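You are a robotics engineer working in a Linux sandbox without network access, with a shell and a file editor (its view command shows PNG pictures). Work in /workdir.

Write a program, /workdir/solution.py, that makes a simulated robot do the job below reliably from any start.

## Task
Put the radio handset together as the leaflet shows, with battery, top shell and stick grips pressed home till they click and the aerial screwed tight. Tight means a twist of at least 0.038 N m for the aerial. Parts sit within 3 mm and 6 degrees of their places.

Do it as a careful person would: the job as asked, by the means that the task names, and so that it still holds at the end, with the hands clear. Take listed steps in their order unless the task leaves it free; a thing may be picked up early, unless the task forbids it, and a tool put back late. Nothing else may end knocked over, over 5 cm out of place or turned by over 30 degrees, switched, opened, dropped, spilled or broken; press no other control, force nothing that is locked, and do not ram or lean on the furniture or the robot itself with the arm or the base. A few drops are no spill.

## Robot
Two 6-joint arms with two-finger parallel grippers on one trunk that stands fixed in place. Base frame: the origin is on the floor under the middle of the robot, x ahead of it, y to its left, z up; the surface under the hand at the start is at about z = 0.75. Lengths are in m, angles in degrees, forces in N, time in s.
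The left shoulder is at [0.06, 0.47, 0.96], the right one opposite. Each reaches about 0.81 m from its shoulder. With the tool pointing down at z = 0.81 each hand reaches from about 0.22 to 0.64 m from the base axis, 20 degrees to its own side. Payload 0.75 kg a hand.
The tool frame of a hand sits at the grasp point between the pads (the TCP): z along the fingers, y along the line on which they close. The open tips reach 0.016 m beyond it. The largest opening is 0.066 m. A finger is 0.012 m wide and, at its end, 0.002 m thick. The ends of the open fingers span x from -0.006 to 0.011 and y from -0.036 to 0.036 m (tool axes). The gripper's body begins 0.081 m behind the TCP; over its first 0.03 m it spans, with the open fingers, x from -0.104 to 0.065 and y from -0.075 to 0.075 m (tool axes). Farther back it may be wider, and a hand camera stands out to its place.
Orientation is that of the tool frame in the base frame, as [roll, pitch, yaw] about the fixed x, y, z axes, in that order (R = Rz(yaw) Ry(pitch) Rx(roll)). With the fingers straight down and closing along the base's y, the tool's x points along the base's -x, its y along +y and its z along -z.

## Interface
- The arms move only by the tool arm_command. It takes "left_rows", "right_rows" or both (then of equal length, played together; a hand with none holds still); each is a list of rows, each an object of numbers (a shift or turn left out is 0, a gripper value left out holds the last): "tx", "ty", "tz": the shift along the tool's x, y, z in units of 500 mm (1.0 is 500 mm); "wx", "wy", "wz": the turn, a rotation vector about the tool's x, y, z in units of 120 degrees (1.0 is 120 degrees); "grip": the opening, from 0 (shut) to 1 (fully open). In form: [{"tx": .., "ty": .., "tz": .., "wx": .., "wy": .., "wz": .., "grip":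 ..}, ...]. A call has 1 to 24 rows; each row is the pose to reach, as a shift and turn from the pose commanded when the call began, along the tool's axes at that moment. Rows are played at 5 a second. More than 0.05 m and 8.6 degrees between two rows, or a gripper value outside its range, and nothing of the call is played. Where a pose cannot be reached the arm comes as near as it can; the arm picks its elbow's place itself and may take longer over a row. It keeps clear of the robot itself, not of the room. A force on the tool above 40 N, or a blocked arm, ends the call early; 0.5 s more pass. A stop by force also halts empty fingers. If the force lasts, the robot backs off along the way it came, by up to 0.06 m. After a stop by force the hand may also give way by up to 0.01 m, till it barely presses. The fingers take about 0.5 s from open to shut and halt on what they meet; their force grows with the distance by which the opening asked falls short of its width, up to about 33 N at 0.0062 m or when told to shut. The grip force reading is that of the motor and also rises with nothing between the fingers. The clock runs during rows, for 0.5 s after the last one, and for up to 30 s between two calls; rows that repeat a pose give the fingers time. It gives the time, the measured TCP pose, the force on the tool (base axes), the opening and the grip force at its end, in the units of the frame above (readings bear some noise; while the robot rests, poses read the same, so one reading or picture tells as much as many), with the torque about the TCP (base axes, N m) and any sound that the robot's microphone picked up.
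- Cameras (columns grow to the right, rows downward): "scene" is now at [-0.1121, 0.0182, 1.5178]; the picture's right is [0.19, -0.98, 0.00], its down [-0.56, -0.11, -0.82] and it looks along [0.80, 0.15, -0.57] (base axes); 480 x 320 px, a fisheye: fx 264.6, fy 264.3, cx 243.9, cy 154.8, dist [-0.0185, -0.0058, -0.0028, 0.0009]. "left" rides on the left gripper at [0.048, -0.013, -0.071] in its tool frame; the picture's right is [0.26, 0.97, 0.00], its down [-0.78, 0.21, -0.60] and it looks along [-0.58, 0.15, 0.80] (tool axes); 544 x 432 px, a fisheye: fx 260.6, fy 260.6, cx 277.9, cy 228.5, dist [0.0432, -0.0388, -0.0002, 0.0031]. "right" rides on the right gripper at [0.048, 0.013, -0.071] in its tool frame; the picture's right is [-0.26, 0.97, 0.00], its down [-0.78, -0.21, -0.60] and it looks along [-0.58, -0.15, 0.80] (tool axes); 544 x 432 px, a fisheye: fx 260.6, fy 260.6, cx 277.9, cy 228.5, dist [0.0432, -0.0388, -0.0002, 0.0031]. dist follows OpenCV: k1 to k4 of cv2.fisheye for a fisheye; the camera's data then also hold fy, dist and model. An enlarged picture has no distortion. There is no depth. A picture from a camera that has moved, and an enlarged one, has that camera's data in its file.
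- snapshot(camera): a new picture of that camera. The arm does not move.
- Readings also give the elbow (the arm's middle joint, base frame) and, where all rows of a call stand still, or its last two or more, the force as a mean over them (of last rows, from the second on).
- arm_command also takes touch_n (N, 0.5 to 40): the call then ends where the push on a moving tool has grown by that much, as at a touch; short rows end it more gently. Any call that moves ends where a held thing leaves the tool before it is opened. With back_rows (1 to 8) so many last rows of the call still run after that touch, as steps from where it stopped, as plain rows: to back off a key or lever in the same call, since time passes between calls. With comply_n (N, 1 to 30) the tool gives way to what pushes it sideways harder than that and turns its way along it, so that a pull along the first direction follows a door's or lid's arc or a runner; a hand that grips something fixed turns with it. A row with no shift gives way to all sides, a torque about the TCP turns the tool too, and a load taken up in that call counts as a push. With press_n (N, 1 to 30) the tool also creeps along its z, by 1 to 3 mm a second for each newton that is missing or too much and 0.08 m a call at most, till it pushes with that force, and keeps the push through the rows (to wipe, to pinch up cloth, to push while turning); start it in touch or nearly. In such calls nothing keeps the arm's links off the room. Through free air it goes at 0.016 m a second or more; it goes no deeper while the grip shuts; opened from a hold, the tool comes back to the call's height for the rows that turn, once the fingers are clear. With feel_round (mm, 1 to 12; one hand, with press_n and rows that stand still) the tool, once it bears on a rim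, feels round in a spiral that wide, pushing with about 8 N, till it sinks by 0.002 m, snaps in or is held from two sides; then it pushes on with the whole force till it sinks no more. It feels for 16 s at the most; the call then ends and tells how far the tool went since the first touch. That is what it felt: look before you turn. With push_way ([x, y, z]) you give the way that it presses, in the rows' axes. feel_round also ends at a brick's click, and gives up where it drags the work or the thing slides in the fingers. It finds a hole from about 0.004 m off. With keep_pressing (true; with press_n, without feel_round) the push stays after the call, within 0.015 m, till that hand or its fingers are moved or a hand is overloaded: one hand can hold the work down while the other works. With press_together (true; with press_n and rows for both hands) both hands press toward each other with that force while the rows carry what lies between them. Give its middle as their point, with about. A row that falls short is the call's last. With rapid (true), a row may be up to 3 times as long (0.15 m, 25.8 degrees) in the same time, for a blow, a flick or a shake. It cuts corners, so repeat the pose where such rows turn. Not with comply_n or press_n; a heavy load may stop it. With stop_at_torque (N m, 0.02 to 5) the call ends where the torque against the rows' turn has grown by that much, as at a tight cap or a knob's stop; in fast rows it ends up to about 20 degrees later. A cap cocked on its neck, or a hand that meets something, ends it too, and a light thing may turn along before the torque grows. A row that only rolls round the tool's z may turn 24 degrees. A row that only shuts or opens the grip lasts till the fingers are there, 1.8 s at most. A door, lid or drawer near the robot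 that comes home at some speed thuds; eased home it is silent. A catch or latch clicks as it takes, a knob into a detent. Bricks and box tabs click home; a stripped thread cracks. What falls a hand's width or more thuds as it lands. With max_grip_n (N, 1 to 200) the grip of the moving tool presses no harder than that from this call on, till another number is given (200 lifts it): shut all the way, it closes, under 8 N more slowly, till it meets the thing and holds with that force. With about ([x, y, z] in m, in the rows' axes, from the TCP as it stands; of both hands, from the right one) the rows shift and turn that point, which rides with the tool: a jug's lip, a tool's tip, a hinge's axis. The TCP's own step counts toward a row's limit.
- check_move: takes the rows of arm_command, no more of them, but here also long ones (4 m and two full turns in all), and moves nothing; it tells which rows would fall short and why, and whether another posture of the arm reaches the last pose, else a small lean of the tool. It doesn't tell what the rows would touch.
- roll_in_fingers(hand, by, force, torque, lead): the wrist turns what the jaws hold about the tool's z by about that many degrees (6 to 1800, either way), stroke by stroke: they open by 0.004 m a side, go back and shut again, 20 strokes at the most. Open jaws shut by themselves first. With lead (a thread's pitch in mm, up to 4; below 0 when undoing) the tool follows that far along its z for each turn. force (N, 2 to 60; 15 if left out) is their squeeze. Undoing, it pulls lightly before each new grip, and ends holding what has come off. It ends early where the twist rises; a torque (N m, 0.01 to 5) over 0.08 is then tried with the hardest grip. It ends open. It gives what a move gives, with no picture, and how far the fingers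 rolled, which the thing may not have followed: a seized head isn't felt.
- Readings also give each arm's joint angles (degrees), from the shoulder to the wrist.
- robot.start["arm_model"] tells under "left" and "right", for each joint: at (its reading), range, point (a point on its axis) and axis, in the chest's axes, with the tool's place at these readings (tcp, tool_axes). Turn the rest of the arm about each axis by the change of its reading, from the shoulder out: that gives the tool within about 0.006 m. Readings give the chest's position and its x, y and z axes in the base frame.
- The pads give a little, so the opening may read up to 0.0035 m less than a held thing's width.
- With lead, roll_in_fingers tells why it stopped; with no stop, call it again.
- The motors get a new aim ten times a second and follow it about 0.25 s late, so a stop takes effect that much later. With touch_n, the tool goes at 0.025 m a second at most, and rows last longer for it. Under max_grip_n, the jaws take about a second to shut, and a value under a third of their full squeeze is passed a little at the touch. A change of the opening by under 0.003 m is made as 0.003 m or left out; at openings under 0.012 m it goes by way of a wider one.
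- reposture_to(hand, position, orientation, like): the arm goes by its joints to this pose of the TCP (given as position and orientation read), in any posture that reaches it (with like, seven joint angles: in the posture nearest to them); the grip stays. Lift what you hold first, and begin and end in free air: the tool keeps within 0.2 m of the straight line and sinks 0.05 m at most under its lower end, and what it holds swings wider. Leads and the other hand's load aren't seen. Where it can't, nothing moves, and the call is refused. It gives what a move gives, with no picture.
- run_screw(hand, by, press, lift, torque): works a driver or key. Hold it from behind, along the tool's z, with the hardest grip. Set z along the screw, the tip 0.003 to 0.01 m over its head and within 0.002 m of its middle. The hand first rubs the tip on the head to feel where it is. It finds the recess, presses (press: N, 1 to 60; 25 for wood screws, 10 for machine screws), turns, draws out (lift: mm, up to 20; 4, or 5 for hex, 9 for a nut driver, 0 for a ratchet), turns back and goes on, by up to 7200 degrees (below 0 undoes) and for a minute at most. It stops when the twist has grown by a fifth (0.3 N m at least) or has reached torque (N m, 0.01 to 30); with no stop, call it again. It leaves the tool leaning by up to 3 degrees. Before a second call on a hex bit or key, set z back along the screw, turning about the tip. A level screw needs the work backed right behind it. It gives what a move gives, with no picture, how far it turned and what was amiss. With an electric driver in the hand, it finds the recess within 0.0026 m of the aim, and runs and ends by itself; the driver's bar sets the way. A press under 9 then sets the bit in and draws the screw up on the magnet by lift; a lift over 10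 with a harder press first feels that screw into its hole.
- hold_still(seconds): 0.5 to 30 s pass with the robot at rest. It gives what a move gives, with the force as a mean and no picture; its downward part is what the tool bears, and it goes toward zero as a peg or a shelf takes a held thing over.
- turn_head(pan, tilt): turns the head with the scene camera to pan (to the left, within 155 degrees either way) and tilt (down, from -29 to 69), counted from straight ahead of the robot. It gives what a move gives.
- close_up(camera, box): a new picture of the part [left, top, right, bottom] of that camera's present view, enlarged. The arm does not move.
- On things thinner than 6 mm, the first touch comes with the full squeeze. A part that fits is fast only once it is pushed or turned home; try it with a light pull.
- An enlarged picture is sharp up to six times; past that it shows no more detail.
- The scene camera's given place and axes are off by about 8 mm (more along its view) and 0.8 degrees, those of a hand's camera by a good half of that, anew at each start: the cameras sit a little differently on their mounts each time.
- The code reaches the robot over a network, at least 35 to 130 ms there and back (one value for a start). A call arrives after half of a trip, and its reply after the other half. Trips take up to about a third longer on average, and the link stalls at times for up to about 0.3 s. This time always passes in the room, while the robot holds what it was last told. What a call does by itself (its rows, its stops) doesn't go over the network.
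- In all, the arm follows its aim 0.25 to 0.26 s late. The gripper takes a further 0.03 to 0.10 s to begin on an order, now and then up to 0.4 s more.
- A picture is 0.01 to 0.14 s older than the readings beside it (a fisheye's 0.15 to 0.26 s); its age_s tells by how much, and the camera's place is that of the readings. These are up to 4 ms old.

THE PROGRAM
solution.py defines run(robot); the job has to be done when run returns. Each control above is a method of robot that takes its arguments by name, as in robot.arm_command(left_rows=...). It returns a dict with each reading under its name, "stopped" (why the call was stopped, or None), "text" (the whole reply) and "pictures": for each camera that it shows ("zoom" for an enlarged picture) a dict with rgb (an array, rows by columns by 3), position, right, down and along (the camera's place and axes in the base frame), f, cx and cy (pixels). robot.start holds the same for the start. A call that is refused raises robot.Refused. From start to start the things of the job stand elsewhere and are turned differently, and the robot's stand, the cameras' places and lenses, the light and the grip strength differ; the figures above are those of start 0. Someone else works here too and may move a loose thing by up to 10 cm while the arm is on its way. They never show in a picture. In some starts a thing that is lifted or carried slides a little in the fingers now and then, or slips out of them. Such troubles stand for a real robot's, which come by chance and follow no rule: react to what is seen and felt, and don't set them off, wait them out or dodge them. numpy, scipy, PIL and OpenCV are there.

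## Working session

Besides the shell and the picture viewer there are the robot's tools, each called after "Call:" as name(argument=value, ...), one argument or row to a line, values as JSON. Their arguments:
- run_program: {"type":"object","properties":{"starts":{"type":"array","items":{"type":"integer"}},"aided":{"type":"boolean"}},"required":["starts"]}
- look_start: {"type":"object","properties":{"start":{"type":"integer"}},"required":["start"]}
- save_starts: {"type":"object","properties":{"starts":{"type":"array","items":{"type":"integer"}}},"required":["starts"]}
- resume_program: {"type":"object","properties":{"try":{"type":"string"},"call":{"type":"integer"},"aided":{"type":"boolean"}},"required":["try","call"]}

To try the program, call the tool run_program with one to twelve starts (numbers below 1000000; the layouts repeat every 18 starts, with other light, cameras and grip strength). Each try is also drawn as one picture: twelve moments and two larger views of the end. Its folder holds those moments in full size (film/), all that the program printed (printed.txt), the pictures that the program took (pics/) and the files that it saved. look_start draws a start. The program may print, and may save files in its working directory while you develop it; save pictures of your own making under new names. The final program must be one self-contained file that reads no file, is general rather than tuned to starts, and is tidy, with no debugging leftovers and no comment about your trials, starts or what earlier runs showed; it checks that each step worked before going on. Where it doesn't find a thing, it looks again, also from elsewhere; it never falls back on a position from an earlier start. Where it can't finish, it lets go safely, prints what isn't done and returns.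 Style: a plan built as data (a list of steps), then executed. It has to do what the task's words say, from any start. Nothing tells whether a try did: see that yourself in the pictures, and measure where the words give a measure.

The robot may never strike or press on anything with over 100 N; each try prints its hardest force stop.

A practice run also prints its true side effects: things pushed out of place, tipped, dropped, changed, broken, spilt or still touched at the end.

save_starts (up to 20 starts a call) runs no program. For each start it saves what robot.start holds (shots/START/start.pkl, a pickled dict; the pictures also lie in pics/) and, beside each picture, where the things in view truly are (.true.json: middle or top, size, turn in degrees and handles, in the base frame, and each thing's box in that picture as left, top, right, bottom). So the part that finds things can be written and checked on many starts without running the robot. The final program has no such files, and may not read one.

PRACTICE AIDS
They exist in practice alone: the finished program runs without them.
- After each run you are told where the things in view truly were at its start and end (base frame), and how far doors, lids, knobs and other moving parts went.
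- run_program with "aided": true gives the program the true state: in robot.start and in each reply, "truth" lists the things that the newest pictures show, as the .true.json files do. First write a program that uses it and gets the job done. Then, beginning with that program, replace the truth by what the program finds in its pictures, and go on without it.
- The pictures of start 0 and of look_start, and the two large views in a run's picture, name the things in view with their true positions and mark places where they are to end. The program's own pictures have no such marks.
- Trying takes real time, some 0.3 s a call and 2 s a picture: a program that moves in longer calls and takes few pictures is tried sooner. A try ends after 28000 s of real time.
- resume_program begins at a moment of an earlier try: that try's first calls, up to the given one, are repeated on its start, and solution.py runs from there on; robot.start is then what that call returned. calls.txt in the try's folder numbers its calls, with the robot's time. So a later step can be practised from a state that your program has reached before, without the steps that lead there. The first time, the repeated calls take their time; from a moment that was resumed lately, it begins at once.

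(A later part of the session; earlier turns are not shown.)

View /workdir/m.png

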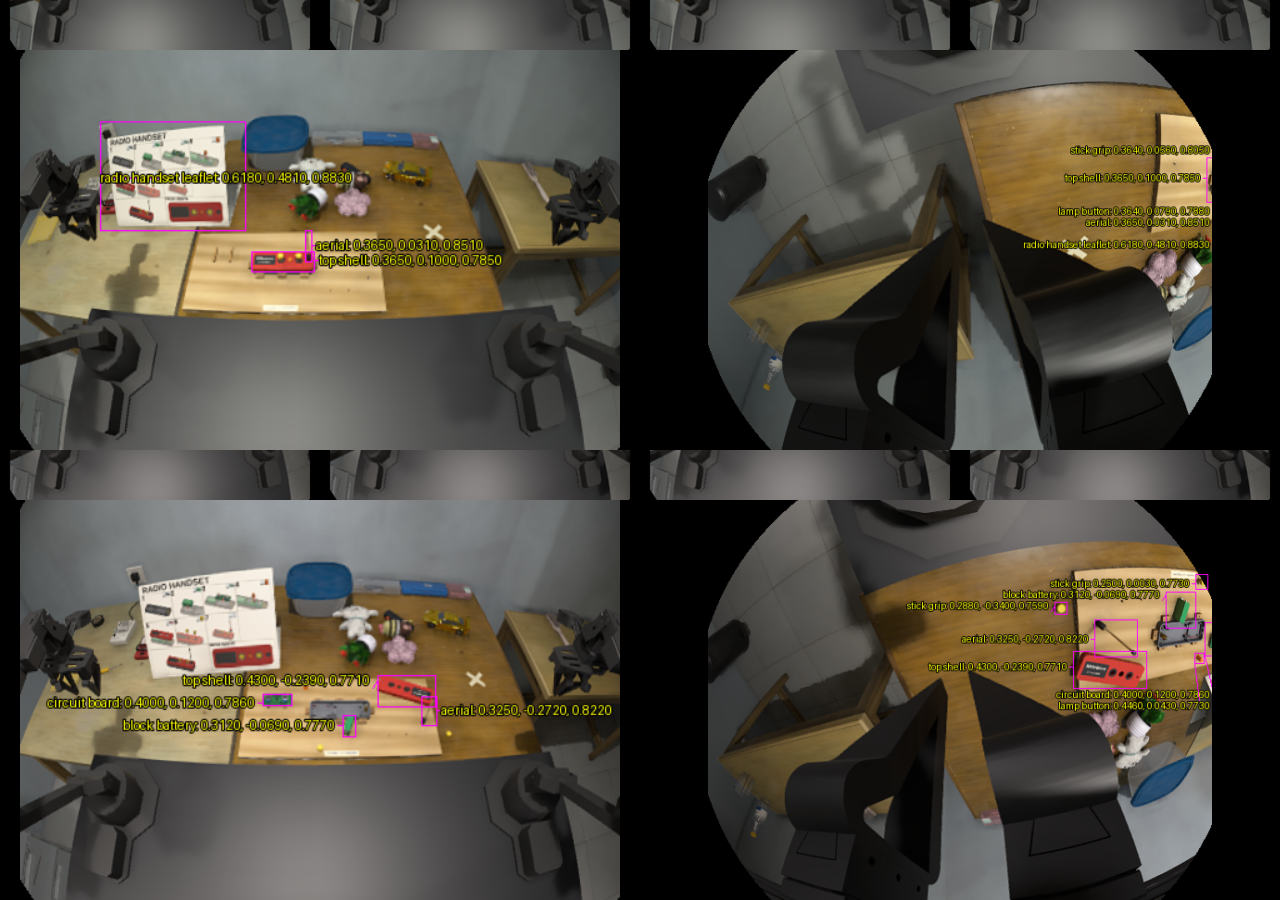

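```bash
cd /workdir/dev; ls; wc -l geo.py shapes.py arm.py plan.py world.py job.py; cat b; cat plan.py
```

```text
AE.pkl
BT.pkl
BU.pkl
GR.pkl
PC.pkl
SH.pkl
TP.pkl
ab.pkl
arm.py
b
build.py
dbg.py
drop.py
dv.py
dv2.py
err1.py
fits.py
geo.py
hs.py
job.py
job_old.py
l
models.py
mont.py
old
plan.py
poses009.pkl
scene.pkl
shapes.py
sl
t16.py
t17.py
t18.py
t19.py
t20.py
t21.py
t22.py
t23.py
t24.py
t25.py
t26.py
t27.py
t28.py
t29.py
t30.py
t31.py
t32.py
t33.py
t34.py
t35.py
t36.py
t37.py
t38.py
t39.py
t40.py
t41.py
t43.py
t44.py
t45.py
t46.py
t47.py
t48.py
t49.py
t50.py
t51.py
t60.py
t61.py
t62.py
t63.py
t64.py
truth.py
world.py
x0.py
x1.py
x2.py
x3.py
x4.py
x5.py
x6.py
zf.py
zoomfit.py
  414 geo.py
  160 shapes.py
  289 arm.py
  275 plan.py
  244 world.py
  597 job.py
 1979 total
#!/bin/sh
cd /workdir/dev; python3 build.py geo.py shapes.py arm.py plan.py world.py job.py "$@"; cd /tmp; python3 -c "exec(open('/workdir/solution.py').read())"
from arm import *


# ---------------------------------------------------------------- what goes where

def hold_at(point, heading, lean, spot):
    """The tool's pose in a part's axes, with a spot of the fingers at the point (mm). They close along the heading and lean about that line."""
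    return pose(np.array(point) * MM, rpy(lean, 0, heading) @ rpy(yaw=-90) @ DOWN) @ pose(-spot)


@dataclass(eq=False)
class Part:
    """A loose part and how to handle it. Lengths are in mm, in the part's own axes."""
    name: str
    shape: Shape
    tint: tuple             # its red, green and blue as shares of those of the board's wood
    blanks: list            # boxes within which it has another colour
    pinches: dict           # for each width between the fingers: where they hold it, and by how many degrees they close off its x
    leans: range            # how far the hand may lean about the closing axis, in degrees
    rests: list             # roll and pitch in which it can lie, the upright first
    is_round: bool = False
    leeway: int = 0         # from how many steps of lean it tips into its rest by itself
    pose: np.ndarray = field(default=None, repr=False)

    def __post_init__(self):
        self.corners = np.concatenate(self.shape.corners)
        self.middle = (self.corners.min(0) + self.corners.max(0)) / 2
        self.cloud = np.r_[self.corners, self.shape.edges(np.ones(3))[0][::3]]
        body = self.corners[self.corners[:, 2] < 0.025]
        self.centre, self.area = (body.min(0) + body.max(0)) / 2, np.prod(np.sort(np.ptp(body, axis=0))[1:])
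        self.overhangs, self.slender = np.ptp(body, axis=0).max() > 0.06, self.middle[2] > 0.04
        self.attitudes = [[rpy(*rest, yaw) for yaw in range(0, 360, 360 if self.is_round and rest[0] % 180 == 0 else 15)] for rest in self.rests]
        self.spins = np.array([pose(R=rpy(yaw=a)) for a in range(0, 360, 15 if self.is_round else 360)])
        self.holds = {width * MM: np.array([hold_at(point, heading, lean, PAD) for point, heading in pinches for lean in self.leans])
                      for width, pinches in self.pinches.items()}
        self.hold_costs = np.repeat([0.15 * (k // 2) for k in range(sum(map(len, self.pinches.values())))], len(self.leans))
        self.pinch = np.array(next(iter(self.pinches.values()))[0][0]) * MM

    def resting(self, R, spot):
        """The pose in which the part lies, turned by R, with its middle over the spot."""
        return pose(spot - np.r_[(R @ self.middle)[:2], (self.corners @ R[2]).min()], R)

    def squared(self, T):
        """For a round part, the same pose with its x axis level."""
        if not self.is_round:
            return T
        axis = T[:3, 2]
        x = unit(np.cross(UP, axis) if abs(axis[2]) < 0.98 else np.cross((0, 1, 0), axis))
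        return pose(T[:3, 3], np.c_[x, np.cross(axis, x), axis])

    def apart(self, A, B):
        return np.linalg.norm(carry(A, self.centre) - carry(B, self.centre))

    def reversed(self, T):
        """The pose end for end."""
        return T @ pose(self.centre, rpy(yaw=180)) @ pose(-self.centre)

    def coloured(self, T, shot, pixels):
        """At which of the pixels the part at pose T would show its colour."""
        eye = carry(inv(T), shot.T[:3, 3])
        rays = shot.ray(pixels) @ T[:3, :3] * 2
        shares = self.shape.first_hits(eye, eye + rays)
        points = (eye + np.minimum(shares, 1)[:, None] * rays) / MM
        return np.all([shares < 1] + [((points < low) | (points > high)).any(1) for low, high in self.blanks], axis=0)


def both_ways(heading, *points):
    return [(point, heading + half) for point in points for half in (0, 180)]


def stick_grip(name):
    shape = round_shape([(4.65, 0), (4.65, 8.9), (7.5, 8.9), (7.5, 16.45), (6, 18)])
    return Part(name, shape, (1.2, 1.28, 0.55), [], {15: [((0, 0, 13), 0)]}, range(-180, 180, 5), [(0, 0), (90, 0), (180, 0)], True, 2)


def loose_parts():
    button = round_shape([(7.5, 0.2), (7.5, 1.7), (5.75, 1.8), (5.75, 6.8), (5.75, 16.8), (4.5, 18)])
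    button.ring(2.7, 0.2)
    aerial = round_shape([(5.9, 0), (5.9, 21.6), (2.9, 25.9), (2, 25.9), (2, 111), (3.3, 111), (3.3, 115.5), (0.9, 117)], (0, 3, 5, 6))
    holes = [((-r, y - r, 13), (r, y + r, 15)) for y, r in ((2, 8.8), (-21, 5.6), (-44, 8.8))]
    parts = [
        Part("battery", battery_shape(), (0.4, 1.0, 0.92), [((-15, 11.85, 12), (15, 25, 18))],
             {26: both_ways(0, (0, -1, 9), (0, -7, 9), (0, 5, 9)), 48: both_ways(90, (-6, 0, 8.5), (6, 0, 8.5))},
             range(-180, 180, 5), [(0, 0), (180, 0), (0, 90), (0, -90), (90, 0), (-90, 0)]),
        Part("circuit board", circuit_board_shape(), (0.24, 0.71, 0.62), [((-20, -40, 1.7), (20, 40, 30))],
             {19: [((-1.9, 23.5, 8), 180), ((-1.9, -23.5, 8), 0)]}, range(-35, 36, 5), [(0, 0)]),
        Part("lamp button", button, (1.3, 0.85, 0.44), [], {11.5: [((0, 0, 11), 0)]}, range(-180, 180, 5), [(0, 0), (96.5, 0), (180, 0)], True, 3),
        Part("top shell", top_shell_shape(), (1.0, 0.36, 0.44), holes + [((-15, 17.2, 13), (15, 73.2, 15))],
             {54: both_ways(0, *[(0, y, 7.5) for y in (-5, -20, 10, -35, 25, 40)])}, range(-35, 36, 5), [(0, 0)]),
        stick_grip("first stick grip"),
        stick_grip("second stick grip"),
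        Part("aerial", aerial, (0.23, 0.25, 0.3), [((-9, -9, 25), (9, 9, 120))],
             {4: [((0, 2.9, 34), 0)]}, range(-110, 111, 5), [(0, 0), (91.3, 0)], True),
    ]
    return {part.name: part for part in parts}


# ---------------------------------------------------------------- room to move

BODY = body_points()


class Relief:
    """The height of everything on the table, grown sideways by several margins."""
    CELL, CORNER, MARGINS = 0.002, np.array([0.0, -0.8]), (0, 2, 7, 13)

    def __init__(self, things, fixture):
        self.heights = np.full((450, 800), TABLE, np.float32)
        self.heights[:60, 220:580] = 1.15
        for shape, T in things:
            for corners, planes in zip(shape.corners, shape.solids):
                self.stamp(carry(T, corners), planes @ inv(T))
        self.grown = [cv2.dilate(self.heights, cv2.getStructuringElement(cv2.MORPH_ELLIPSE, (2 * m + 1,) * 2)) for m in self.MARGINS]
        self.far_edge = fixture[0, 3] + BOARD[:, 0].max() * MM

    def stamp(self, corners, planes):
        mask = np.zeros(self.heights.shape, np.uint8)
        cells = ((corners[:, :2] - self.CORNER) / self.CELL).astype(np.int32)
        cv2.fillConvexPoly(mask, cv2.convexHull(np.ascontiguousarray(cells[:, ::-1])), 1)
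        i, j = np.nonzero(mask)
        roof = planes[planes[:, 2] > 0.2]
        top = -(((np.c_[i, j] + 0.5) * self.CELL + self.CORNER) @ roof[:, :2].T + roof[:, 3]) / roof[:, 2]
        self.heights[i, j] = np.maximum(self.heights[i, j], top.min(1, initial=corners[:, 2].max()))

    def within_bounds(self, spot):
        return 0.1 < spot[0] < self.far_edge + 0.13 and abs(spot[1]) < 0.6

    def room(self, poses, points, margin):
        """How high the lowest of the points lies over what is under it, for each pose."""
        x, y, z = np.moveaxis(poses[..., :3, :3] @ points.T + poses[..., :3, 3:], -2, 0)
        i, j = (np.clip(((v - c) / self.CELL).astype(int), 0, n - 1) for v, c, n in zip((x, y), self.CORNER, self.heights.shape))
        return (z - self.grown[margin][i, j]).min(-1)

    def intrusion(self, poses):
        """How far the hand's body dips among whatever stands behind the board."""
        x, _, z = np.moveaxis(poses[..., :3, :3] @ BODY.T + poses[..., :3, 3:], -2, 0)
        return np.maximum(np.minimum(x - self.far_edge - 0.03, TABLE + 0.1 - z).max(-1), 0)


def within_reach(arm, T):
    """The pose, drawn in level toward the shoulder if the arm cannot stretch so far."""
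    wrist, most = arm.linkage.wrist(inv(step(arm.errors[0])) @ T), 0.965 * (arm.linkage.upper + arm.linkage.fore)
    excess = np.linalg.norm(wrist[:2]) - math.sqrt(most ** 2 - wrist[2] ** 2)
    return shifted(T, -max(excess, 0) * unit(wrist * (1, 1, 0)))


def column(arm, T, height, back):
    """Poses that lead from T up to the height, drawn back as asked or as the arm's reach demands, but straight up at first."""
    top = within_reach(arm, shifted(T, (-back, 0, max(height - T[2, 3], 0))))
    if np.linalg.norm((top - T)[:2, 3]) < 0.002:
        return [top]
    return [within_reach(arm, raised(T, 0.025)), within_reach(arm, shifted(T, (-back, 0, max(height - T[2, 3], 0.04))))]


def route(arm, goal, relief, points, lowest):
    """Joint angles for a way up, across and down to the goal, as low as leaves the points of the tool frame room."""
    start, ways = arm.tool, []
    for back in (0, 0.05, 0.1):
        for height in np.arange(max(min(start[2, 3], goal[2, 3]), lowest), 1.07, 0.02):
            up, legs = column(arm, start, height, back), [[arm.q]]
            for T in up + column(arm, goal, height, back)[::-1] + [goal]:
                legs.append(arm.line(T, start=legs[-1][-1]))
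            path, across = sum(legs[1:], []), legs[len(up)][-1:] + legs[len(up) + 1]
            wide, tight = (np.array([arm.tool_at(q) for q in part]) for part in (across, path))
            ways.append((min(relief.room(wide, points, 3).min() - 0.015, relief.room(tight, points, 1).min()), path))
            if ways[-1][0] > 0:
                return path
    return max(ways, key=lambda way: way[0])[1]


def beyond(value, limit, scale):
    return (np.maximum(value - limit, 0) / scale) ** 2


def strain(arm, tools):
    """How awkward the poses are for the arm's joints, more so near those that it failed to get to; infinite where they are out of reach."""
    q = np.degrees(arm.joints_for(tools))
    elbow, roll, pitch, spin = q[..., 2] - math.degrees(arm.linkage.bend), np.abs(q[..., 3]), q[..., 4], np.abs(q[..., 5])
    stretch = beyond(-elbow, -45, 15) + beyond(-elbow, -39, 5)
    cost = stretch + beyond(elbow, 125, 10) + beyond(pitch, 105, 10) + beyond(-pitch, -40, 12) + beyond(spin, 140, 25)
    cost = cost + sum(3 * np.exp(-((q - np.degrees(barred)) ** 2).sum(-1) / 25 ** 2) for barred in arm.barred)
    return np.where((elbow > 16) & (elbow < 150) & (pitch > 15) & (pitch < 120) & (roll < 110) & (spin < 168), cost, np.inf)


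def approach_height(part, T):
    """How far over its grasp the hand is when it looks at the part."""
    return max(0.04, carry(T, part.corners)[:, 2].max() - carry(T, part.pinch)[2] + 0.02)


def grasps(arm, part, holds, T, relief, lift, opening, guided=False):
    """For each of the holds of the part at pose T, what its best tool pose costs, and that pose."""
    tools = (part.squared(T) @ part.spins)[:, None] @ holds
    lean = np.degrees(np.arccos(np.clip(-tools[..., 2, 2], -1, 1)))
    cost = np.where((lean < 66) & (np.abs(tools[..., 2, 1]) < 0.45), (lean / 30) ** 2 + 10 * (np.abs(tools[..., 2, 1]) - np.abs(tools[..., 2, 1]).min()), np.inf)
    able = np.isfinite(cost)
    cost[able] += strain(arm, tools[able]) + 0.3 * strain(arm, pose(lift * UP) @ tools[able])
    able = np.isfinite(cost)
    if able.any():
        fingers = finger_points(opening)
        tools[able, 2, 3] += (not guided) * np.clip(0.0005 - relief.room(tools[able], fingers, 0), 0, 0.0025)
        tight, near = (relief.room(tools[able], fingers, margin) for margin in (0, 1))
        body, wide = (relief.room(tools[able], BODY, margin) for margin in (2, 3))
        crowding = (not guided) * np.minimum(beyond(-near, -0.002, 0.002), 1.5) + np.minimum(beyond(-wide, -0.012, 0.008), 1.5)
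        cost[able] += np.where((tight > 0) & (body > 0.003), crowding + relief.intrusion(tools[able]) / 0.01, np.inf)
    cost += 0.03 * np.abs(arm.joints_for(tools)[..., 5])
    best = cost.argmin(0), np.arange(len(holds))
    return cost[best], tools[best]


def pick_opening(width):
    return min(width + 0.016, OPENING)


def release_opening(width):
    return min(width + 0.008, OPENING)


def rest_poses(part, fixture, relief):
    """Poses in which the part could be set down on free spots of the board. An upright part stays upright."""
    spots = [carry(fixture, (x, y, 0)) for x in (-0.12, -0.09, -0.065, 0.07, 0.1) for y in np.arange(-0.2, 0.21, 0.05)]
    poses = []
    for rest in part.rests[:1] if part.pose[2, 2] > 0.9 else part.rests:
        for yaw in range(0, 360, 360 if part.is_round and rest[0] % 180 == 0 else 30):
            poses += [part.resting(rpy(*rest, yaw), spot) for spot in spots]
    poses = np.array(poses)
    local = (inv(fixture) @ poses)[:, :2] @ np.c_[part.corners, np.ones(len(part.corners))].T / MM
    on_board = ((local > BOARD.min(0)[:, None] + 4) & (local < BOARD.max(0)[:, None] - 4)).all((1, 2))
    return poses[on_board & (relief.room(poses, part.cloud, 2) > -0.001)]


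@dataclass
class Move:
    """One carry: the arm takes the part with the tool at pick, and leaves the part at goal with the tool at place."""
    arm: Arm
    width: float
    pick: np.ndarray
    place: np.ndarray
    goal: np.ndarray
    last: bool
    cost: float


RELAY_COST = 4.0


def next_move(arms, part, seat, entry, fixture, relief):
    """The first carry of the cheapest way to the seat, which may lead over one or two rests on the board."""
    def table(T, lift, opening=pick_opening, guided=False):
        found = [grasps(arm, part, holds, T, relief, lift, opening(width), guided) for arm in arms for width, holds in part.holds.items()]
        return np.concatenate([cost for cost, _ in found]) + np.tile(part.hold_costs / 2, len(arms)), np.concatenate([tools for _, tools in found])

    def move(way, goal, places, last):
        k = int(way.argmin())
        return Move(*takers[k], picks[k], places[k], goal, last, way[k]) if np.isfinite(way[k]) else None

    takers = [(arm, width) for arm in arms for width, holds in part.holds.items() for _ in holds]
    start, picks = table(part.pose, approach_height(part, part.pose))
    end, places = table(seat, entry + 0.025, release_opening, True)
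    direct = start + 1.5 * end
    rests = rest_poses(part, fixture, relief) if direct.min() > RELAY_COST and np.isfinite(start).any() else []
    if not len(rests):
        return move(direct, seat, places, True)
    tables = [table(T, approach_height(part, T)) for T in rests]
    take = np.array([cost for cost, _ in tables]) + 0.5 * (rests[:, 2:3, 2] < 0.9)
    tilts, index = np.arange(-part.leeway, part.leeway + 1), np.arange(len(start)).reshape(-1, len(part.leans))
    others = np.array([np.roll(index, tilt, 1).ravel() for tilt in tilts])
    tilted = take[:, others] + 0.05 * tilts[:, None] ** 2
    put = tilted.min(1)
    to_go = (take + 1.5 * end).min(1) + RELAY_COST
    to_go = np.minimum(to_go, (take + (put + to_go[:, None]).min(0)).min(1) + RELAY_COST)
    ways = start + put + to_go[:, None]
    k = ways.min(1).argmin()
    if direct.min() <= ways[k].min():
        return move(direct, seat, places, True)
    return move(ways[k], rests[k], tables[k][1][others[tilted[k].argmin(0), index.ravel()]], False)
```

```bash
cd /workdir/dev; cat job.py
```

```text
from world import *


# ---------------------------------------------------------------- the plan

@dataclass(frozen=True)
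class Step:
    """One step of the leaflet. Lengths are in mm."""
    part: str
    action: str             # lay, click or screw
    seat: tuple             # where the middle of the part's underside belongs, in the lower shell's axes
    entry: float            # how far over the seat the part first meets the handset
    top: tuple = None       # where the fingertips press or turn it, in its own axes
    spread: float = 0.0     # how far apart the fingertips are then
    aside: float = 0.0      # how far aside a part is first held that would hide the handset
    twist: float = 0.0      # the least twist that counts as tight, in N m

    @property
    def place(self):
        return pose(np.array(self.seat) * MM)

    @property
    def slack(self):
        """How far over its seat a part that is home may seem to be."""
        return min(0.55 * self.entry, 2.5) * MM


PLAN = [
    Step("battery", "click", (0, 48.5, 3.2), 4.1, (0, -2, 17), 10),
    Step("circuit board", "lay", (0, -21, 10.8), 5.9),
    Step("lamp button", "lay", (0, -21, 14.9), 6.2),
    Step("top shell", "click", (0, 0, 13.7), 9.3, (0, -21, 13.6), 36, 45),
    Step("first stick grip", "click", (0, 2, 32), 8, (0, 0, 18), 3),
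    Step("second stick grip", "click", (0, -44, 32), 8, (0, 0, 18), 3),
    Step("aerial", "lay", (0, -69, 31.5), 4),
    Step("aerial", "screw", (0, -69, 28.5), 2.8, (0, 0, 113.3), 18, twist=0.038),
]


# ---------------------------------------------------------------- handling

DITHERS = np.array([(0, 0, 0), (0, 0, 0), (1, 0, 0), (-1, 0, 0), (0, 1, 0), (0, -1, 0), (0, 0, 0), (0, 0, 0)]) * 0.6 * MM
TIP, HALF_TIP = np.array([3.2, 0, 17]) * MM, np.array([4.3, 0, 0]) * MM
ON_AXIS = np.array([0, 0, 9.5]) * MM
BEAD = bead_shape()
THREAD, STROKES, HALTS = 4 * 360, (240,) * 6 + (120,) * 2, 16


def astray(part, seat, T):
    """How far the part at pose T is beside and over its seat, and by how many degrees it is turned."""
    off = gap(seat, T)
    angle = math.acos(min(seat[:3, 2] @ T[:3, 2], 1)) if part.is_round else np.linalg.norm(off[3:])
    return np.linalg.norm(off[:2]), off[2], math.degrees(angle)


class Hand:
    """An arm at work on the bench."""

    def __init__(self, arm, bench):
        self.arm, self.bench = arm, bench
        self.rest = pose((0.23, 0.49 if arm.side == "left" else -0.49, 1.05), DOWN)
        self.part = self.held = self.width = self.handset = None

    # ------------------------------------------------------------ moving

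    def follow(self, path, learn=True):
        arm = self.arm
        if not arm.follow(path, learn):
            if self.part is None or self.holding():
                arm.barred.append(path[-1])
            raise Failure(f"the arm was stopped on its way ({arm.rig.readings['stopped'] or 'out of reach'})")

    def travel(self, goal, lowest=0.0, learn=True):
        points = np.r_[BODY, finger_points(self.arm.opening), carry(self.held, self.part.cloud) if self.part else np.zeros((0, 3))]
        self.follow(route(self.arm, goal, self.bench.relief(self.part), points, lowest), learn)

    def go(self, goal, pace=0.3):
        self.follow(self.arm.line(goal, pace))

    def close_in(self, goal, point, tolerance):
        for _ in range(3):
            if np.linalg.norm(self.arm.miss(goal, point)) > tolerance:
                self.arm.nudge(goal, point)

    def park(self):
        if np.linalg.norm(gap(self.arm.tool, self.rest)[:3]) > 0.05:
            self.travel(self.rest, 0.95, learn=False)
        self.arm.anchor()

    def postures(self, target, spin):
        """Turns of the tool that lean more and more toward the shoulder, with the last joint at about spin."""
        outward = unit((target - self.arm.linkage.shoulder) * (1, 1, 0))
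        heading = math.degrees(math.atan2(outward[1], outward[0]))
        return [rpy(yaw=heading) @ rpy(0, -lean, 0) @ rpy(yaw=spin) @ DOWN for lean in range(0, 50, 2)]

    def overhead(self, target, point, spin=0):
        """The cost and the tool's pose for bringing a point of the tool frame to the target as upright as can be."""
        tools = np.array([pose(target - R @ point, R) for R in self.postures(target, spin)])
        costs = strain(self.arm, tools) + strain(self.arm, raised(np.eye(4), 0.015) @ tools) + (np.arange(len(tools)) / 4) ** 2
        return costs.min(), tools[costs.argmin()]

    def viewpoint(self, target, distance, spin=0, slant=-0.35):
        """The easiest pose for the arm from which its camera has the target in view."""
        point = carry(self.arm.mount, distance * unit((0, slant, 1)))
        tools = np.array([pose(target - R @ point, R) for R in self.postures(target, spin)])
        return tools[(strain(self.arm, tools) + 0.04 * np.arange(len(tools))).argmin()]

    # ------------------------------------------------------------ looking

    def screens(self):
        """What the hand hides from its own camera."""
        tool = self.arm.tool
        return [(fingers_shape(self.arm.reading("width") + 0.001), tool, 0.001)] + ([(self.part.shape, tool @ self.held, 0.001)] if self.part else [])

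    def calibrate(self):
        """Find where the camera sits from the fingers, and the errors of the arm's readings from views of the handset."""
        arm, bench = self.arm, self.bench
        arm.opening, shots = 0.03, []
        for spin, distance in ((0, 0.24), (75, 0.2), (-75, 0.2), (0, 0.18)):
            self.travel(self.viewpoint(carry(bench.fixture, (0, 0, 0.01)), distance, spin), 0.93)
            if not arm.sightings and not self.find_fingers():
                continue
            shot = arm.look(carry(bench.fixture, block((-0.06, 0.06), (-0.11, 0.11), (0,))), 20)
            seen, share, _ = locate(bench.handset(), bench.fixture, [shot], self.screens(), 0.035, (-5, -2.5, 0, 2.5, 5), (0.94, 1, 1.06), belief(20, 4))
            if share > 0.4:
                arm.calibrate(seen, bench.fixture)
                shot.T = bench.fixture @ inv(seen) @ shot.T
                shots.append(shot)
        if len(arm.sightings) < 2:
            raise Failure("the hand's camera does not find its fingers and the handset")
        arm.wood, self.handset = wood_colour(shots, bench.fixture), bench.fixture

    def find_fingers(self):
        """Find where the camera sits on the hand. Returns whether the fingers were seen well enough for that."""
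        arm = self.arm
        fingers, tool = fingers_shape(arm.reading("width")), arm.tool
        shot = arm.look(carry(tool, fingers.points), 25)
        seen, share, _ = locate(fingers, tool, [shot], reach=0.018, ranges=np.linspace(0.6, 1.4, 21), stiffness=belief(8, 0.4), keep=6)
        if share > 0.72:
            arm.mount = inv(seen) @ shot.T
        return share > 0.72

    def scan(self, part, spot):
        """Look for the part round a spot of the table."""
        self.travel(self.viewpoint(spot, 0.26), 0.95)
        shot = self.arm.look(spot + block((-0.12, 0.12), (-0.12, 0.12), (0,)))
        self.bench.find(part, [shot], self.arm.look)

    def sight(self, part, guess, reach):
        """Where the hand's camera sees a part that lies near the guess."""
        shot = self.arm.look(carry(guess, part.corners), 12 + 2000 * reach)
        stands = abs(guess[2, 2]) > 0.999
        rolls = (0,) if part.is_round and stands else (-6, 0, 6) if stands or part.overhangs or reach < 0.01 else range(-24, 25, 8)
        stiffness = about_vertical(belief((15, 15, 6), 0.2 if stands and part.is_round else 3, 15), guess)
        seen, share, _ = locate(part.shape, guess, [shot], self.screens(), reach, rolls, (0.94, 1, 1.06), stiffness)
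        rivals = self.bench.sightings(part, [shot], self.bench.ground()) if reach > 0.01 and len(part.rests) > 1 else []
        for score, T in [(score, T) for score, T in rivals if part.apart(T, seen) < 0.03][:1]:
            if score > max(0.45, share * 0.9) and T[:3, 2] @ seen[:3, 2] < (0.9 if part.is_round else 0.985):
                part.pose = part.squared(levelled(part, T))
                raise Failure(f"the {part.name} lies otherwise than it seemed")
        if part.is_round and abs(part.pose[2, 3] - seen[2, 3]) < 0.005:
            seen = slid(seen if stands else part.squared(seen), shot.T[:3, 3], 0.6 * (part.pose[2, 3] - seen[2, 3]))
        if share + min(shows(part, seen, shot), 0.3) < 0.7:
            part.pose = None
            raise Failure(f"the {part.name} is not where it was")
        if back_to_front(part, seen, shot):
            part.pose = part.reversed(seen)
            raise Failure(f"the {part.name} lies the other way round")
        return seen

    def regard(self, shots):
        """Find where the held part is in the fingers. A round part looks much the same nearer or farther, so it keeps its distance unless it has slid."""
        part, tool, fingers = self.part, self.arm.tool, self.screens()[:1]
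        guess = tool @ self.held
        fit = locate(part.shape, guess, shots, fingers, 0.004, stiffness=belief((1, 2, 2), 3))
        if part.is_round:
            steady = locate(part.shape, guess, shots, fingers, 0.002, stiffness=across_sight(guess, shots[0], 0.5))
            fit = steady if steady[1] > fit[1] - 0.1 else fit
        if fit[1] < (0.42 if part.is_round else 0.55):
            swings = [tool @ pose(PAD, rpy(0, angle)) @ pose(-PAD) @ self.held for angle in (0, -10, 10, -22, 22)]
            swung = max((locate(part.shape, T, shots, fingers, 0.012, stiffness=belief((1, 6, 6), 8)) for T in swings), key=lambda f: f[1])
            fit = swung if swung[1] > fit[1] + 0.08 else fit
        if fit[1] < 0.3 or not self.holding():
            raise Failure(f"the {part.name} has slipped in the fingers")
        self.held = inv(tool) @ fit[0]

    def find_handset(self, shot, screens, point, reach, without=None):
        """Update where the handset is, near a point of it, unless it is all but hidden. The shell has the last word, not its blocks."""
        bench, level = self.bench, self.bench.fixture[:3, :3]
        whole, shell = bench.handset(without), bench.handset(without, blocks=False)
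        guess = pose(carry(self.handset, point) - level @ point, level)
        if len(seen_edges(whole, guess, shot, screens)[0]) < 100:
            seen, share, _ = locate(whole, self.handset, [shot], screens, 0.002, stiffness=belief((1, 1, 0.3), 0.03, 0.1))
            self.handset = seen if share > 0.55 else self.handset
            return
        for reach in (reach, 0.02):
            seen = locate(whole, guess, [shot], screens, reach, stiffness=belief(5, 0.03, 0.5))[0]
            seen, share, _ = refine(whole, seen, [shot], screens, guess, belief(5, 0.7), (2.5, 1.2, 0.9))
            if share > 0.4:
                self.handset = refine(shell, seen, [shot], screens + [(bench.blocks, seen, 0)], seen, belief((0.5, 0.5, 0.05), 0.03, 0.3), (2, 1.2, 0.9))[0]
                return
        raise Failure("the hand's camera does not find the handset")

    def look_at_seat(self, part, step, T):
        """A picture of the seat and of the lower end of the part at pose T, and for a tall part another of all of it."""
        low = part.corners[:, 2] < 0.04
        around = carry(self.handset @ step.place, block((-0.04, 0.04), (-0.045, 0.045), (0,)))
        near = self.arm.look(np.r_[carry(T, part.corners[low]), around], 10)
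        return [near] if low.all() else [near, self.arm.look(carry(T, part.corners), 10)]

    def watch(self, step, reach=0.003):
        """Find the held part in the fingers and the handset under it. Returns how far astray the part is."""
        arm = self.arm
        shots = self.look_at_seat(self.part, step, arm.tool @ self.held)
        self.regard(shots)
        self.find_handset(shots[0], self.screens(), step.place[:3, 3], reach)
        return astray(self.part, self.handset @ step.place, arm.tool @ self.held)

    def check(self, part, step):
        """How far astray the part is that lies in or near its seat."""
        seat = self.handset @ step.place
        shots = self.look_at_seat(part, step, seat)
        self.find_handset(shots[0], self.screens() + [(part.shape, seat, 0.001)], step.place[:3, 3], 0.006, part)
        seat, screens = self.handset @ step.place, self.screens() + [(self.bench.handset(part), self.handset, -0.0005)]
        seen, share, _ = locate(part.shape, seat, shots, screens, 0.006, stiffness=belief((0.1, 0.1, 4) if part.is_round else 3, 3))
        return astray(part, seat, seen) if share > 0.35 and not back_to_front(part, seen, shots[0]) else (np.inf,) * 3

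    def inspect(self, part, step, spin=0):
        """Check the part from the side."""
        self.travel(self.viewpoint(carry(self.bench.fixture @ step.place, part.centre), 0.17, spin, 0.1), 0.9)
        return self.check(part, step)

    # ------------------------------------------------------------ carrying

    def holding(self):
        return self.part is not None and self.arm.reading("width") > 0.0012

    def pick(self, part, move):
        arm = self.arm
        hold, height = inv(part.pose) @ move.pick, approach_height(part, part.pose)
        arm.opening, self.width = pick_opening(move.width), move.width
        self.travel(raised(move.pick, height), 0.93)
        seen = self.sight(part, part.pose, 0.02)
        for lower in (height - 0.018, 0.015) if height > 0.06 else (height - 0.018,):
            self.go(raised(seen @ hold, lower), 0.4)
            seen = self.sight(part, seen, 0.005)
        self.go(seen @ hold, 0.25)
        self.close_in(seen @ hold, PAD, 0.0012)
        if not -0.005 < arm.grip(0) - move.width < 0.002:
            part.pose = None
            arm.barred.append(arm.q)
            arm.grip(pick_opening(move.width))
            raise Failure(f"the fingers did not close on the {part.name}")
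        self.part, self.held, part.pose = part, inv(arm.tool) @ seen, seen
        if part.is_round:
            across = self.held[1, :3]
            self.held = self.held @ pose(R=about(2, math.atan2(across[1], across[0])))
        self.go(raised(arm.tool, height))

    def tool_for(self, goal):
        """The tool's pose that brings the held part to the goal; a round part keeps its turn about its axis."""
        if self.part.is_round:
            now = self.arm.tool @ self.held
            goal = pose(goal[:3, 3], turn(np.cross(now[:3, 2], goal[:3, 2])) @ now[:3, :3])
        tool = goal @ inv(self.held)
        room = self.bench.relief(self.part).room(tool, finger_points(self.arm.reading("width")), 0)
        if room < -0.003 or not np.isfinite(strain(self.arm, tool)) or abs(self.arm.joints_for(tool)[5] - self.arm.q[5]) > 1:
            raise Failure(f"the {self.part.name} is held too awkwardly")
        return tool

    def release(self):
        part, arm = self.part, self.arm
        part.pose = part.squared(arm.tool @ self.held)
        arm.grip(release_opening(self.width))
        self.part = self.held = None
< truncated lines 276-294 >
...se_opening(self.width)) for T in rests]
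        cost, goal, place = min(((c[0], T, tools[0]) for T, (c, tools) in zip(rests, found)), key=lambda f: f[0], default=(np.inf,) * 3)
        if not np.isfinite(cost):
            raise Failure(f"there is no room to set the {part.name} down")
        self.set_down(goal, place)

    def drop_low(self):
        """Let go of whatever is held, just over the near side of the board."""
        arm = self.arm
        tool = self.overhead(carry(self.bench.fixture, (-0.09, 0, 0)), TIP)[1]
        points = np.r_[finger_points(arm.opening), carry(self.held, self.part.cloud)]
        self.travel(raised(tool, 0.004 - self.bench.relief(self.part).room(tool, points, 1)))
        self.release()

    def clear_away(self):
        """Leave things safe after a failure, and take the hand out of the way."""
        arm, part = self.arm, self.part
        arm.relax()
        for let_go in (self.put_aside, self.drop_low):
            with contextlib.suppress(Failure):
                if self.holding():
                    let_go()
        if part:
            part.pose, self.part, self.held = None, None, None
        if arm.opening < 0.003:
            arm.grip(arm.reading("width") + 0.012)
        for _ in range(3):
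            with contextlib.suppress(Failure):
                self.park()

    # ------------------------------------------------------------ fitting

    def push_till_click(self, point, forces):
        """Bear down harder and harder until it clicks or the hand gives way."""
        arm, q, clicks = self.arm, self.arm.q, self.arm.rig.clicks
        for force in forces:
            if not arm.push(q, point, [force] * 3) or arm.rig.clicks > clicks or arm.miss(arm.tool_at(q), point)[2] > 0.005:
                break
        arm.relax()

    def insert(self, step, move):
        """Bring the held part into its seat. Returns whether it clicked."""
        arm, entry, clicks = self.arm, step.entry * MM, self.arm.rig.clicks
        if step.aside:
            aside = pose((0, -math.copysign(step.aside * MM, arm.mount[1, 3]), 0))
            self.travel(within_reach(arm, raised(move.place, entry + 0.03) @ aside))
            self.watch(step, 0.012)
        self.travel(raised(move.place, entry + 0.02))
        for height, reach in ((0.008, 0.012), (0.004, 0.004)):
            self.watch(step, reach)
            self.go(raised(self.tool_for(self.handset @ step.place), entry + height))
        for dither in DITHERS:
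            self.watch(step)
            goal, point = shifted(self.tool_for(self.handset @ step.place), dither), self.held[:3, 3]
            arm.steer(raised(goal, entry - 0.0005), point, 0.0004)
            arm.lower(point, -arm.miss(raised(goal, entry - 0.003), point)[2])
            if arm.miss(goal, point)[2] < 0.0015 - entry:
                arm.push(arm.q, point, [6, 9, 9])
            if arm.miss(goal, point)[2] > 0.0012 - entry:
                arm.nudge(goal, point, False)
            beside, over, _ = self.watch(step)
            guided = beside < 0.002 and over < entry - 0.0015
            if guided or beside < 0.0012 and over < entry + 0.003 and step.action == "click":
                if arm.rig.clicks == clicks:
                    self.push_till_click(point, (8,) if step.action == "lay" else (16, 20) if self.part.is_round and not guided else range(16, 37, 4))
                beside, over, angle = self.watch(step)
                if arm.rig.clicks > clicks or beside < 0.002 and over < entry - (0.0015 if step.action == "click" else 0.003) and angle < 20:
                    return arm.rig.clicks > clicks
            if self.part.is_round:
                self.held = inv(arm.tool) @ slid(arm.tool @ self.held, arm.camera[:3, 3], 0.7 * np.clip(entry - over, -0.003, 0.003))
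            self.go(raised(self.tool_for(self.handset @ step.place), entry + 0.004))
        raise Failure(f"the {self.part.name} does not go into its place")

    def press_home(self, part, step):
        """Press on a part that lies in its guides with the fingertips. Returns whether it clicked."""
        arm, clicks = self.arm, self.arm.rig.clicks
        holds = np.array([hold_at(step.top, heading, lean, TIP - np.clip(lean / 5, -1, 1) * HALF_TIP) for heading in (0, 180) for lean in range(-30, 31, 5)])
        costs, tools = grasps(arm, part, holds, self.handset @ step.place, self.bench.relief(part), 0.02, step.spread * MM, True)
        hold, arm.opening = inv(self.handset @ step.place) @ tools[costs.argmin()], step.spread * MM
        self.travel(raised(tools[costs.argmin()], 0.025))
        over = min(self.check(part, step)[1], step.entry * MM)
        ready, point = raised(self.handset @ step.place @ hold, over + 0.003), carry(inv(hold), np.array(step.top) * MM)
        self.go(ready, 0.25)
        self.close_in(ready, point, 0.001)
        arm.lower(point, 0.004)
        self.push_till_click(point, range(12, 41, 4))
        self.go(raised(arm.tool, 0.04))
        return arm.rig.clicks > clicks

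    def find_bead(self, guess, reach, stroke):
        """Where the aerial's bead is: the crossing of the lines of sight to it from both ends of a stroke."""
        arm, across, feet = self.arm, np.zeros((3, 3)), np.zeros(3)
        for angle in (stroke / 2, -stroke / 2):
            arm.spin(angle)
            shot = arm.look(guess + (reach + 0.006) * block(*[(-1, 1)] * 3), 0)
            seen, share, _ = locate(BEAD, pose(guess), [shot], self.screens(), reach, stiffness=across_sight(pose(guess), shot, 10))
            if share < 0.35:
                raise Failure("the top of the aerial is not to be seen")
            sight = unit(seen[:3, 3] - shot.T[:3, 3])
            flat = np.eye(3) - np.outer(sight, sight)
            across, feet = across + flat, feet + flat @ seen[:3, 3]
        return np.linalg.solve(across, feet)

    def straddle(self, step, rise):
        """Bring the open fingers down on both sides of the bead, which is about rise over its place. Returns where it is."""
        arm, bead = self.arm, carry(self.handset @ step.place, np.array(step.top) * MM) + rise * UP
        arm.opening = step.spread * MM
        self.travel(raised(self.overhead(bead, ON_AXIS, STROKES[0] / 2)[1], 0.02))
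        bead = self.find_bead(bead, 0.009, STROKES[0])
        self.go(shifted(arm.tool, bead - carry(arm.tool, ON_AXIS)), 0.25)
        return bead

    def stroke(self, step, bead, angle, halts=1):
        """Take the bead on the last joint's axis and turn it. Once it is tight, the fingers slip round it.
        Returns where it is, and the torque against the turn."""
        arm, bead = self.arm, self.find_bead(bead, 0.005, angle)
        goal = shifted(arm.tool, bead - carry(arm.tool, ON_AXIS))
        for _ in range(3):
            if abs(arm.miss(goal, ON_AXIS)[2]) > 0.002:
                arm.lower(ON_AXIS, -arm.miss(goal, ON_AXIS)[2], True)
            arm.steer(goal, ON_AXIS, 0.0008)
            if abs(arm.miss(goal, ON_AXIS)[2]) < 0.0035:
                break
        torque = arm.drag(angle / 2, halts) if arm.grip(0) > 0.0036 else 0.0
        width = arm.reading("width")
        arm.grip(step.spread * MM)
        if width <= 0.0036:
            raise Failure("the fingers have lost the top of the aerial")
        return bead, torque

    def tighten(self, step, bead):
        """Turn on until the aerial bears its twist: the torque of a stroke, less that of the same stroke with empty fingers."""
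        arm, angle = self.arm, STROKES[-1]
        for _ in range(6):
            arm.spin(-angle / 2)
            empty = arm.drag(angle / 2, HALTS)
            bead, torque = self.stroke(step, bead, angle, HALTS)
            if torque - empty >= step.twist:
                return torque - empty
        raise Failure("the aerial does not get tight")


# ---------------------------------------------------------------- the job

class Job:
    ATTEMPTS = 10

    def __init__(self, robot):
        self.rig = Rig(robot)
        self.bench = Bench(self.rig)
        self.hands = {arm: Hand(arm, self.bench) for arm in self.rig.arms}
        self.done, self.clicked, self.presses, self.strokes = [], set(), 0, 0

    def prepare(self):
        """Take the hands out of the view and find the board."""
        for hand in self.hands.values():
            hand.arm.follow(hand.arm.line(hand.rest), False)
        self.park()
        if not any(self.bench.find_fixture(pan, tilt) for pan, tilt in ((0, 52), (8, 46), (-8, 57), (0, 40))):
            raise Failure("the board with the lower shell is not to be found")

    def park(self, but=None):
        for hand in self.hands.values():
            if hand is not but:
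                hand.park()

    def ready(self, hand):
        self.park(but=hand)
        if hand.handset is None:
            hand.calibrate()
        return hand

    def nearest(self, target):
        """The hand that gets over the target most easily."""
        return self.ready(min(self.hands.values(), key=lambda hand: hand.overhead(target, ON_AXIS)[0] + (hand.handset is None)))

    def find(self, part):
        """Look for the part with the head, then farther out, then with the hands."""
        bench = self.bench
        self.park()
        bench.survey()
        if part.pose is None:
            bench.find(part, bench.outskirts(), bench.look)
        for y in (0, -0.18, 0.18, -0.36):
            for x in (0.05, -0.13):
                if part.pose is None:
                    spot = carry(bench.fixture, (x, y, 0))
                    self.nearest(spot).scan(part, spot)
        if part.pose is None:
            raise Failure(f"the {part.name} is not to be found")

    def bring(self, part, step):
        """Carry the part to its seat, if need be by way of rests on the board. Returns the hand that is over it.
        A part that lies there already is left, unless it has withstood two presses."""
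        bench, seat = self.bench, self.bench.fixture @ step.place
        for _ in range(4):
            self.find(part)
            if part.apart(part.pose, seat) < 0.015 and self.presses < 2:
                hand = self.nearest(seat[:3, 3])
                beside, over, angle = hand.inspect(part, step)
                if beside < 0.002 and over < (step.entry * MM if step.action == "click" else step.slack) and angle < 7:
                    return hand
            move = next_move(self.rig.arms, part, seat, step.entry * MM, bench.fixture, bench.relief(part))
            if move is None:
                part.pose = None
                raise Failure(f"no hand can take the {part.name} where it lies")
            hand = self.ready(self.hands[move.arm])
            hand.pick(part, move)
            self.presses = self.strokes = 0
            if move.last:
                clicks = self.rig.clicks
                try:
                    hand.insert(step, move)
                finally:
                    if self.rig.clicks > clicks:
                        self.clicked.add(part)
                hand.release()
                return hand
            hand.set_down(move.goal, move.place)
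        raise Failure(f"the {part.name} cannot be brought to its place")

    def confirm(self, hand, part, step, spins=(None, 0, 70)):
        """Make sure by sight that the part is in its seat, from up to three sides. None stands for where the hand is."""
        for spin in spins:
            beside, over, angle = hand.check(part, step) if spin is None else hand.inspect(part, step, spin)
            if beside < 0.002 and -0.004 < over < step.slack and angle < 4:
                return self.bench.seat(part, step.place)
        part.pose = None
        raise Failure(f"the {part.name} does not sit in its place")

    def lay(self, part, step):
        self.confirm(self.bring(part, step), part, step)

    def click(self, part, step):
        target = carry(self.bench.fixture, step.place[:3, 3])
        hand = self.nearest(target) if part in self.clicked else self.bring(part, step)
        if part not in self.clicked:
            hand = self.nearest(target)
            if not hand.press_home(part, step):
                self.presses += 1
                raise Failure(f"the {part.name} does not click home")
            self.clicked.add(part)
        self.confirm(hand, part, step)

    def screw(self, part, step):
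        """Turn the part down its four turns of thread, and on till it is tight."""
        hand = self.nearest(carry(self.bench.fixture @ step.place, np.array(step.top) * MM))
        bead = hand.straddle(step, step.entry * MM * max(1 - sum(STROKES[:self.strokes]) / THREAD, 0))
        for angle in STROKES[self.strokes:]:
            bead, _ = hand.stroke(step, bead, angle)
            self.strokes += 1
        print(f"The {part.name} bears a twist of {hand.tighten(step, bead):.3f} N m.")
        hand.arm.spin(0)
        hand.go(raised(hand.arm.tool, 0.025))
        self.confirm(hand, part, step)

    def review(self, part, step):
        """Make sure that the parts that were last laid in loose still sit in their places, unless this part covers them. If not, take their steps back."""
        bench, laid = self.bench, list(itertools.takewhile(lambda earlier: earlier.action == "lay", reversed(self.done)))
        if not laid or part in self.clicked:
            return
        self.find(part)
        if part not in bench.seated and part.apart(part.pose, bench.fixture @ step.place) < 0.05:
            return
        for earlier in reversed(laid):
            hand = self.nearest(carry(bench.fixture, earlier.place[:3, 3]))
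            try:
                self.confirm(hand, bench.parts[earlier.part], earlier, (0, 70, -70))
            except Failure:
                while earlier in self.done:
                    bench.unseat(bench.parts[self.done.pop().part])
                raise

    def carry_out(self, plan):
        """Do the steps in their order. After a failure the step is begun anew."""
        failures = collections.Counter()
        while len(self.done) < len(plan) and max(failures.values(), default=0) < self.ATTEMPTS:
            step = plan[len(self.done)]
            part = self.bench.parts[step.part]
            try:
                if failures[step]:
                    self.review(part, step)
                getattr(self, step.action)(part, step)
                self.done.append(step)
            except Failure as failure:
                failures[step] += 1
                print(f"{step.action} {step.part}: {failure}")
                self.clear_away()

    def clear_away(self):
        for hand in self.hands.values():
            hand.clear_away()


def run(robot):
    job = Job(robot)
    try:
        job.prepare()
        job.carry_out(PLAN)
        job.clear_away()
    except Failure as failure:
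        print(failure)
    undone = [f"{step.action} {step.part}" for step in PLAN[len(job.done):]]
    print("Not done: " + ", ".join(undone) if undone else "The handset is put together.")
```

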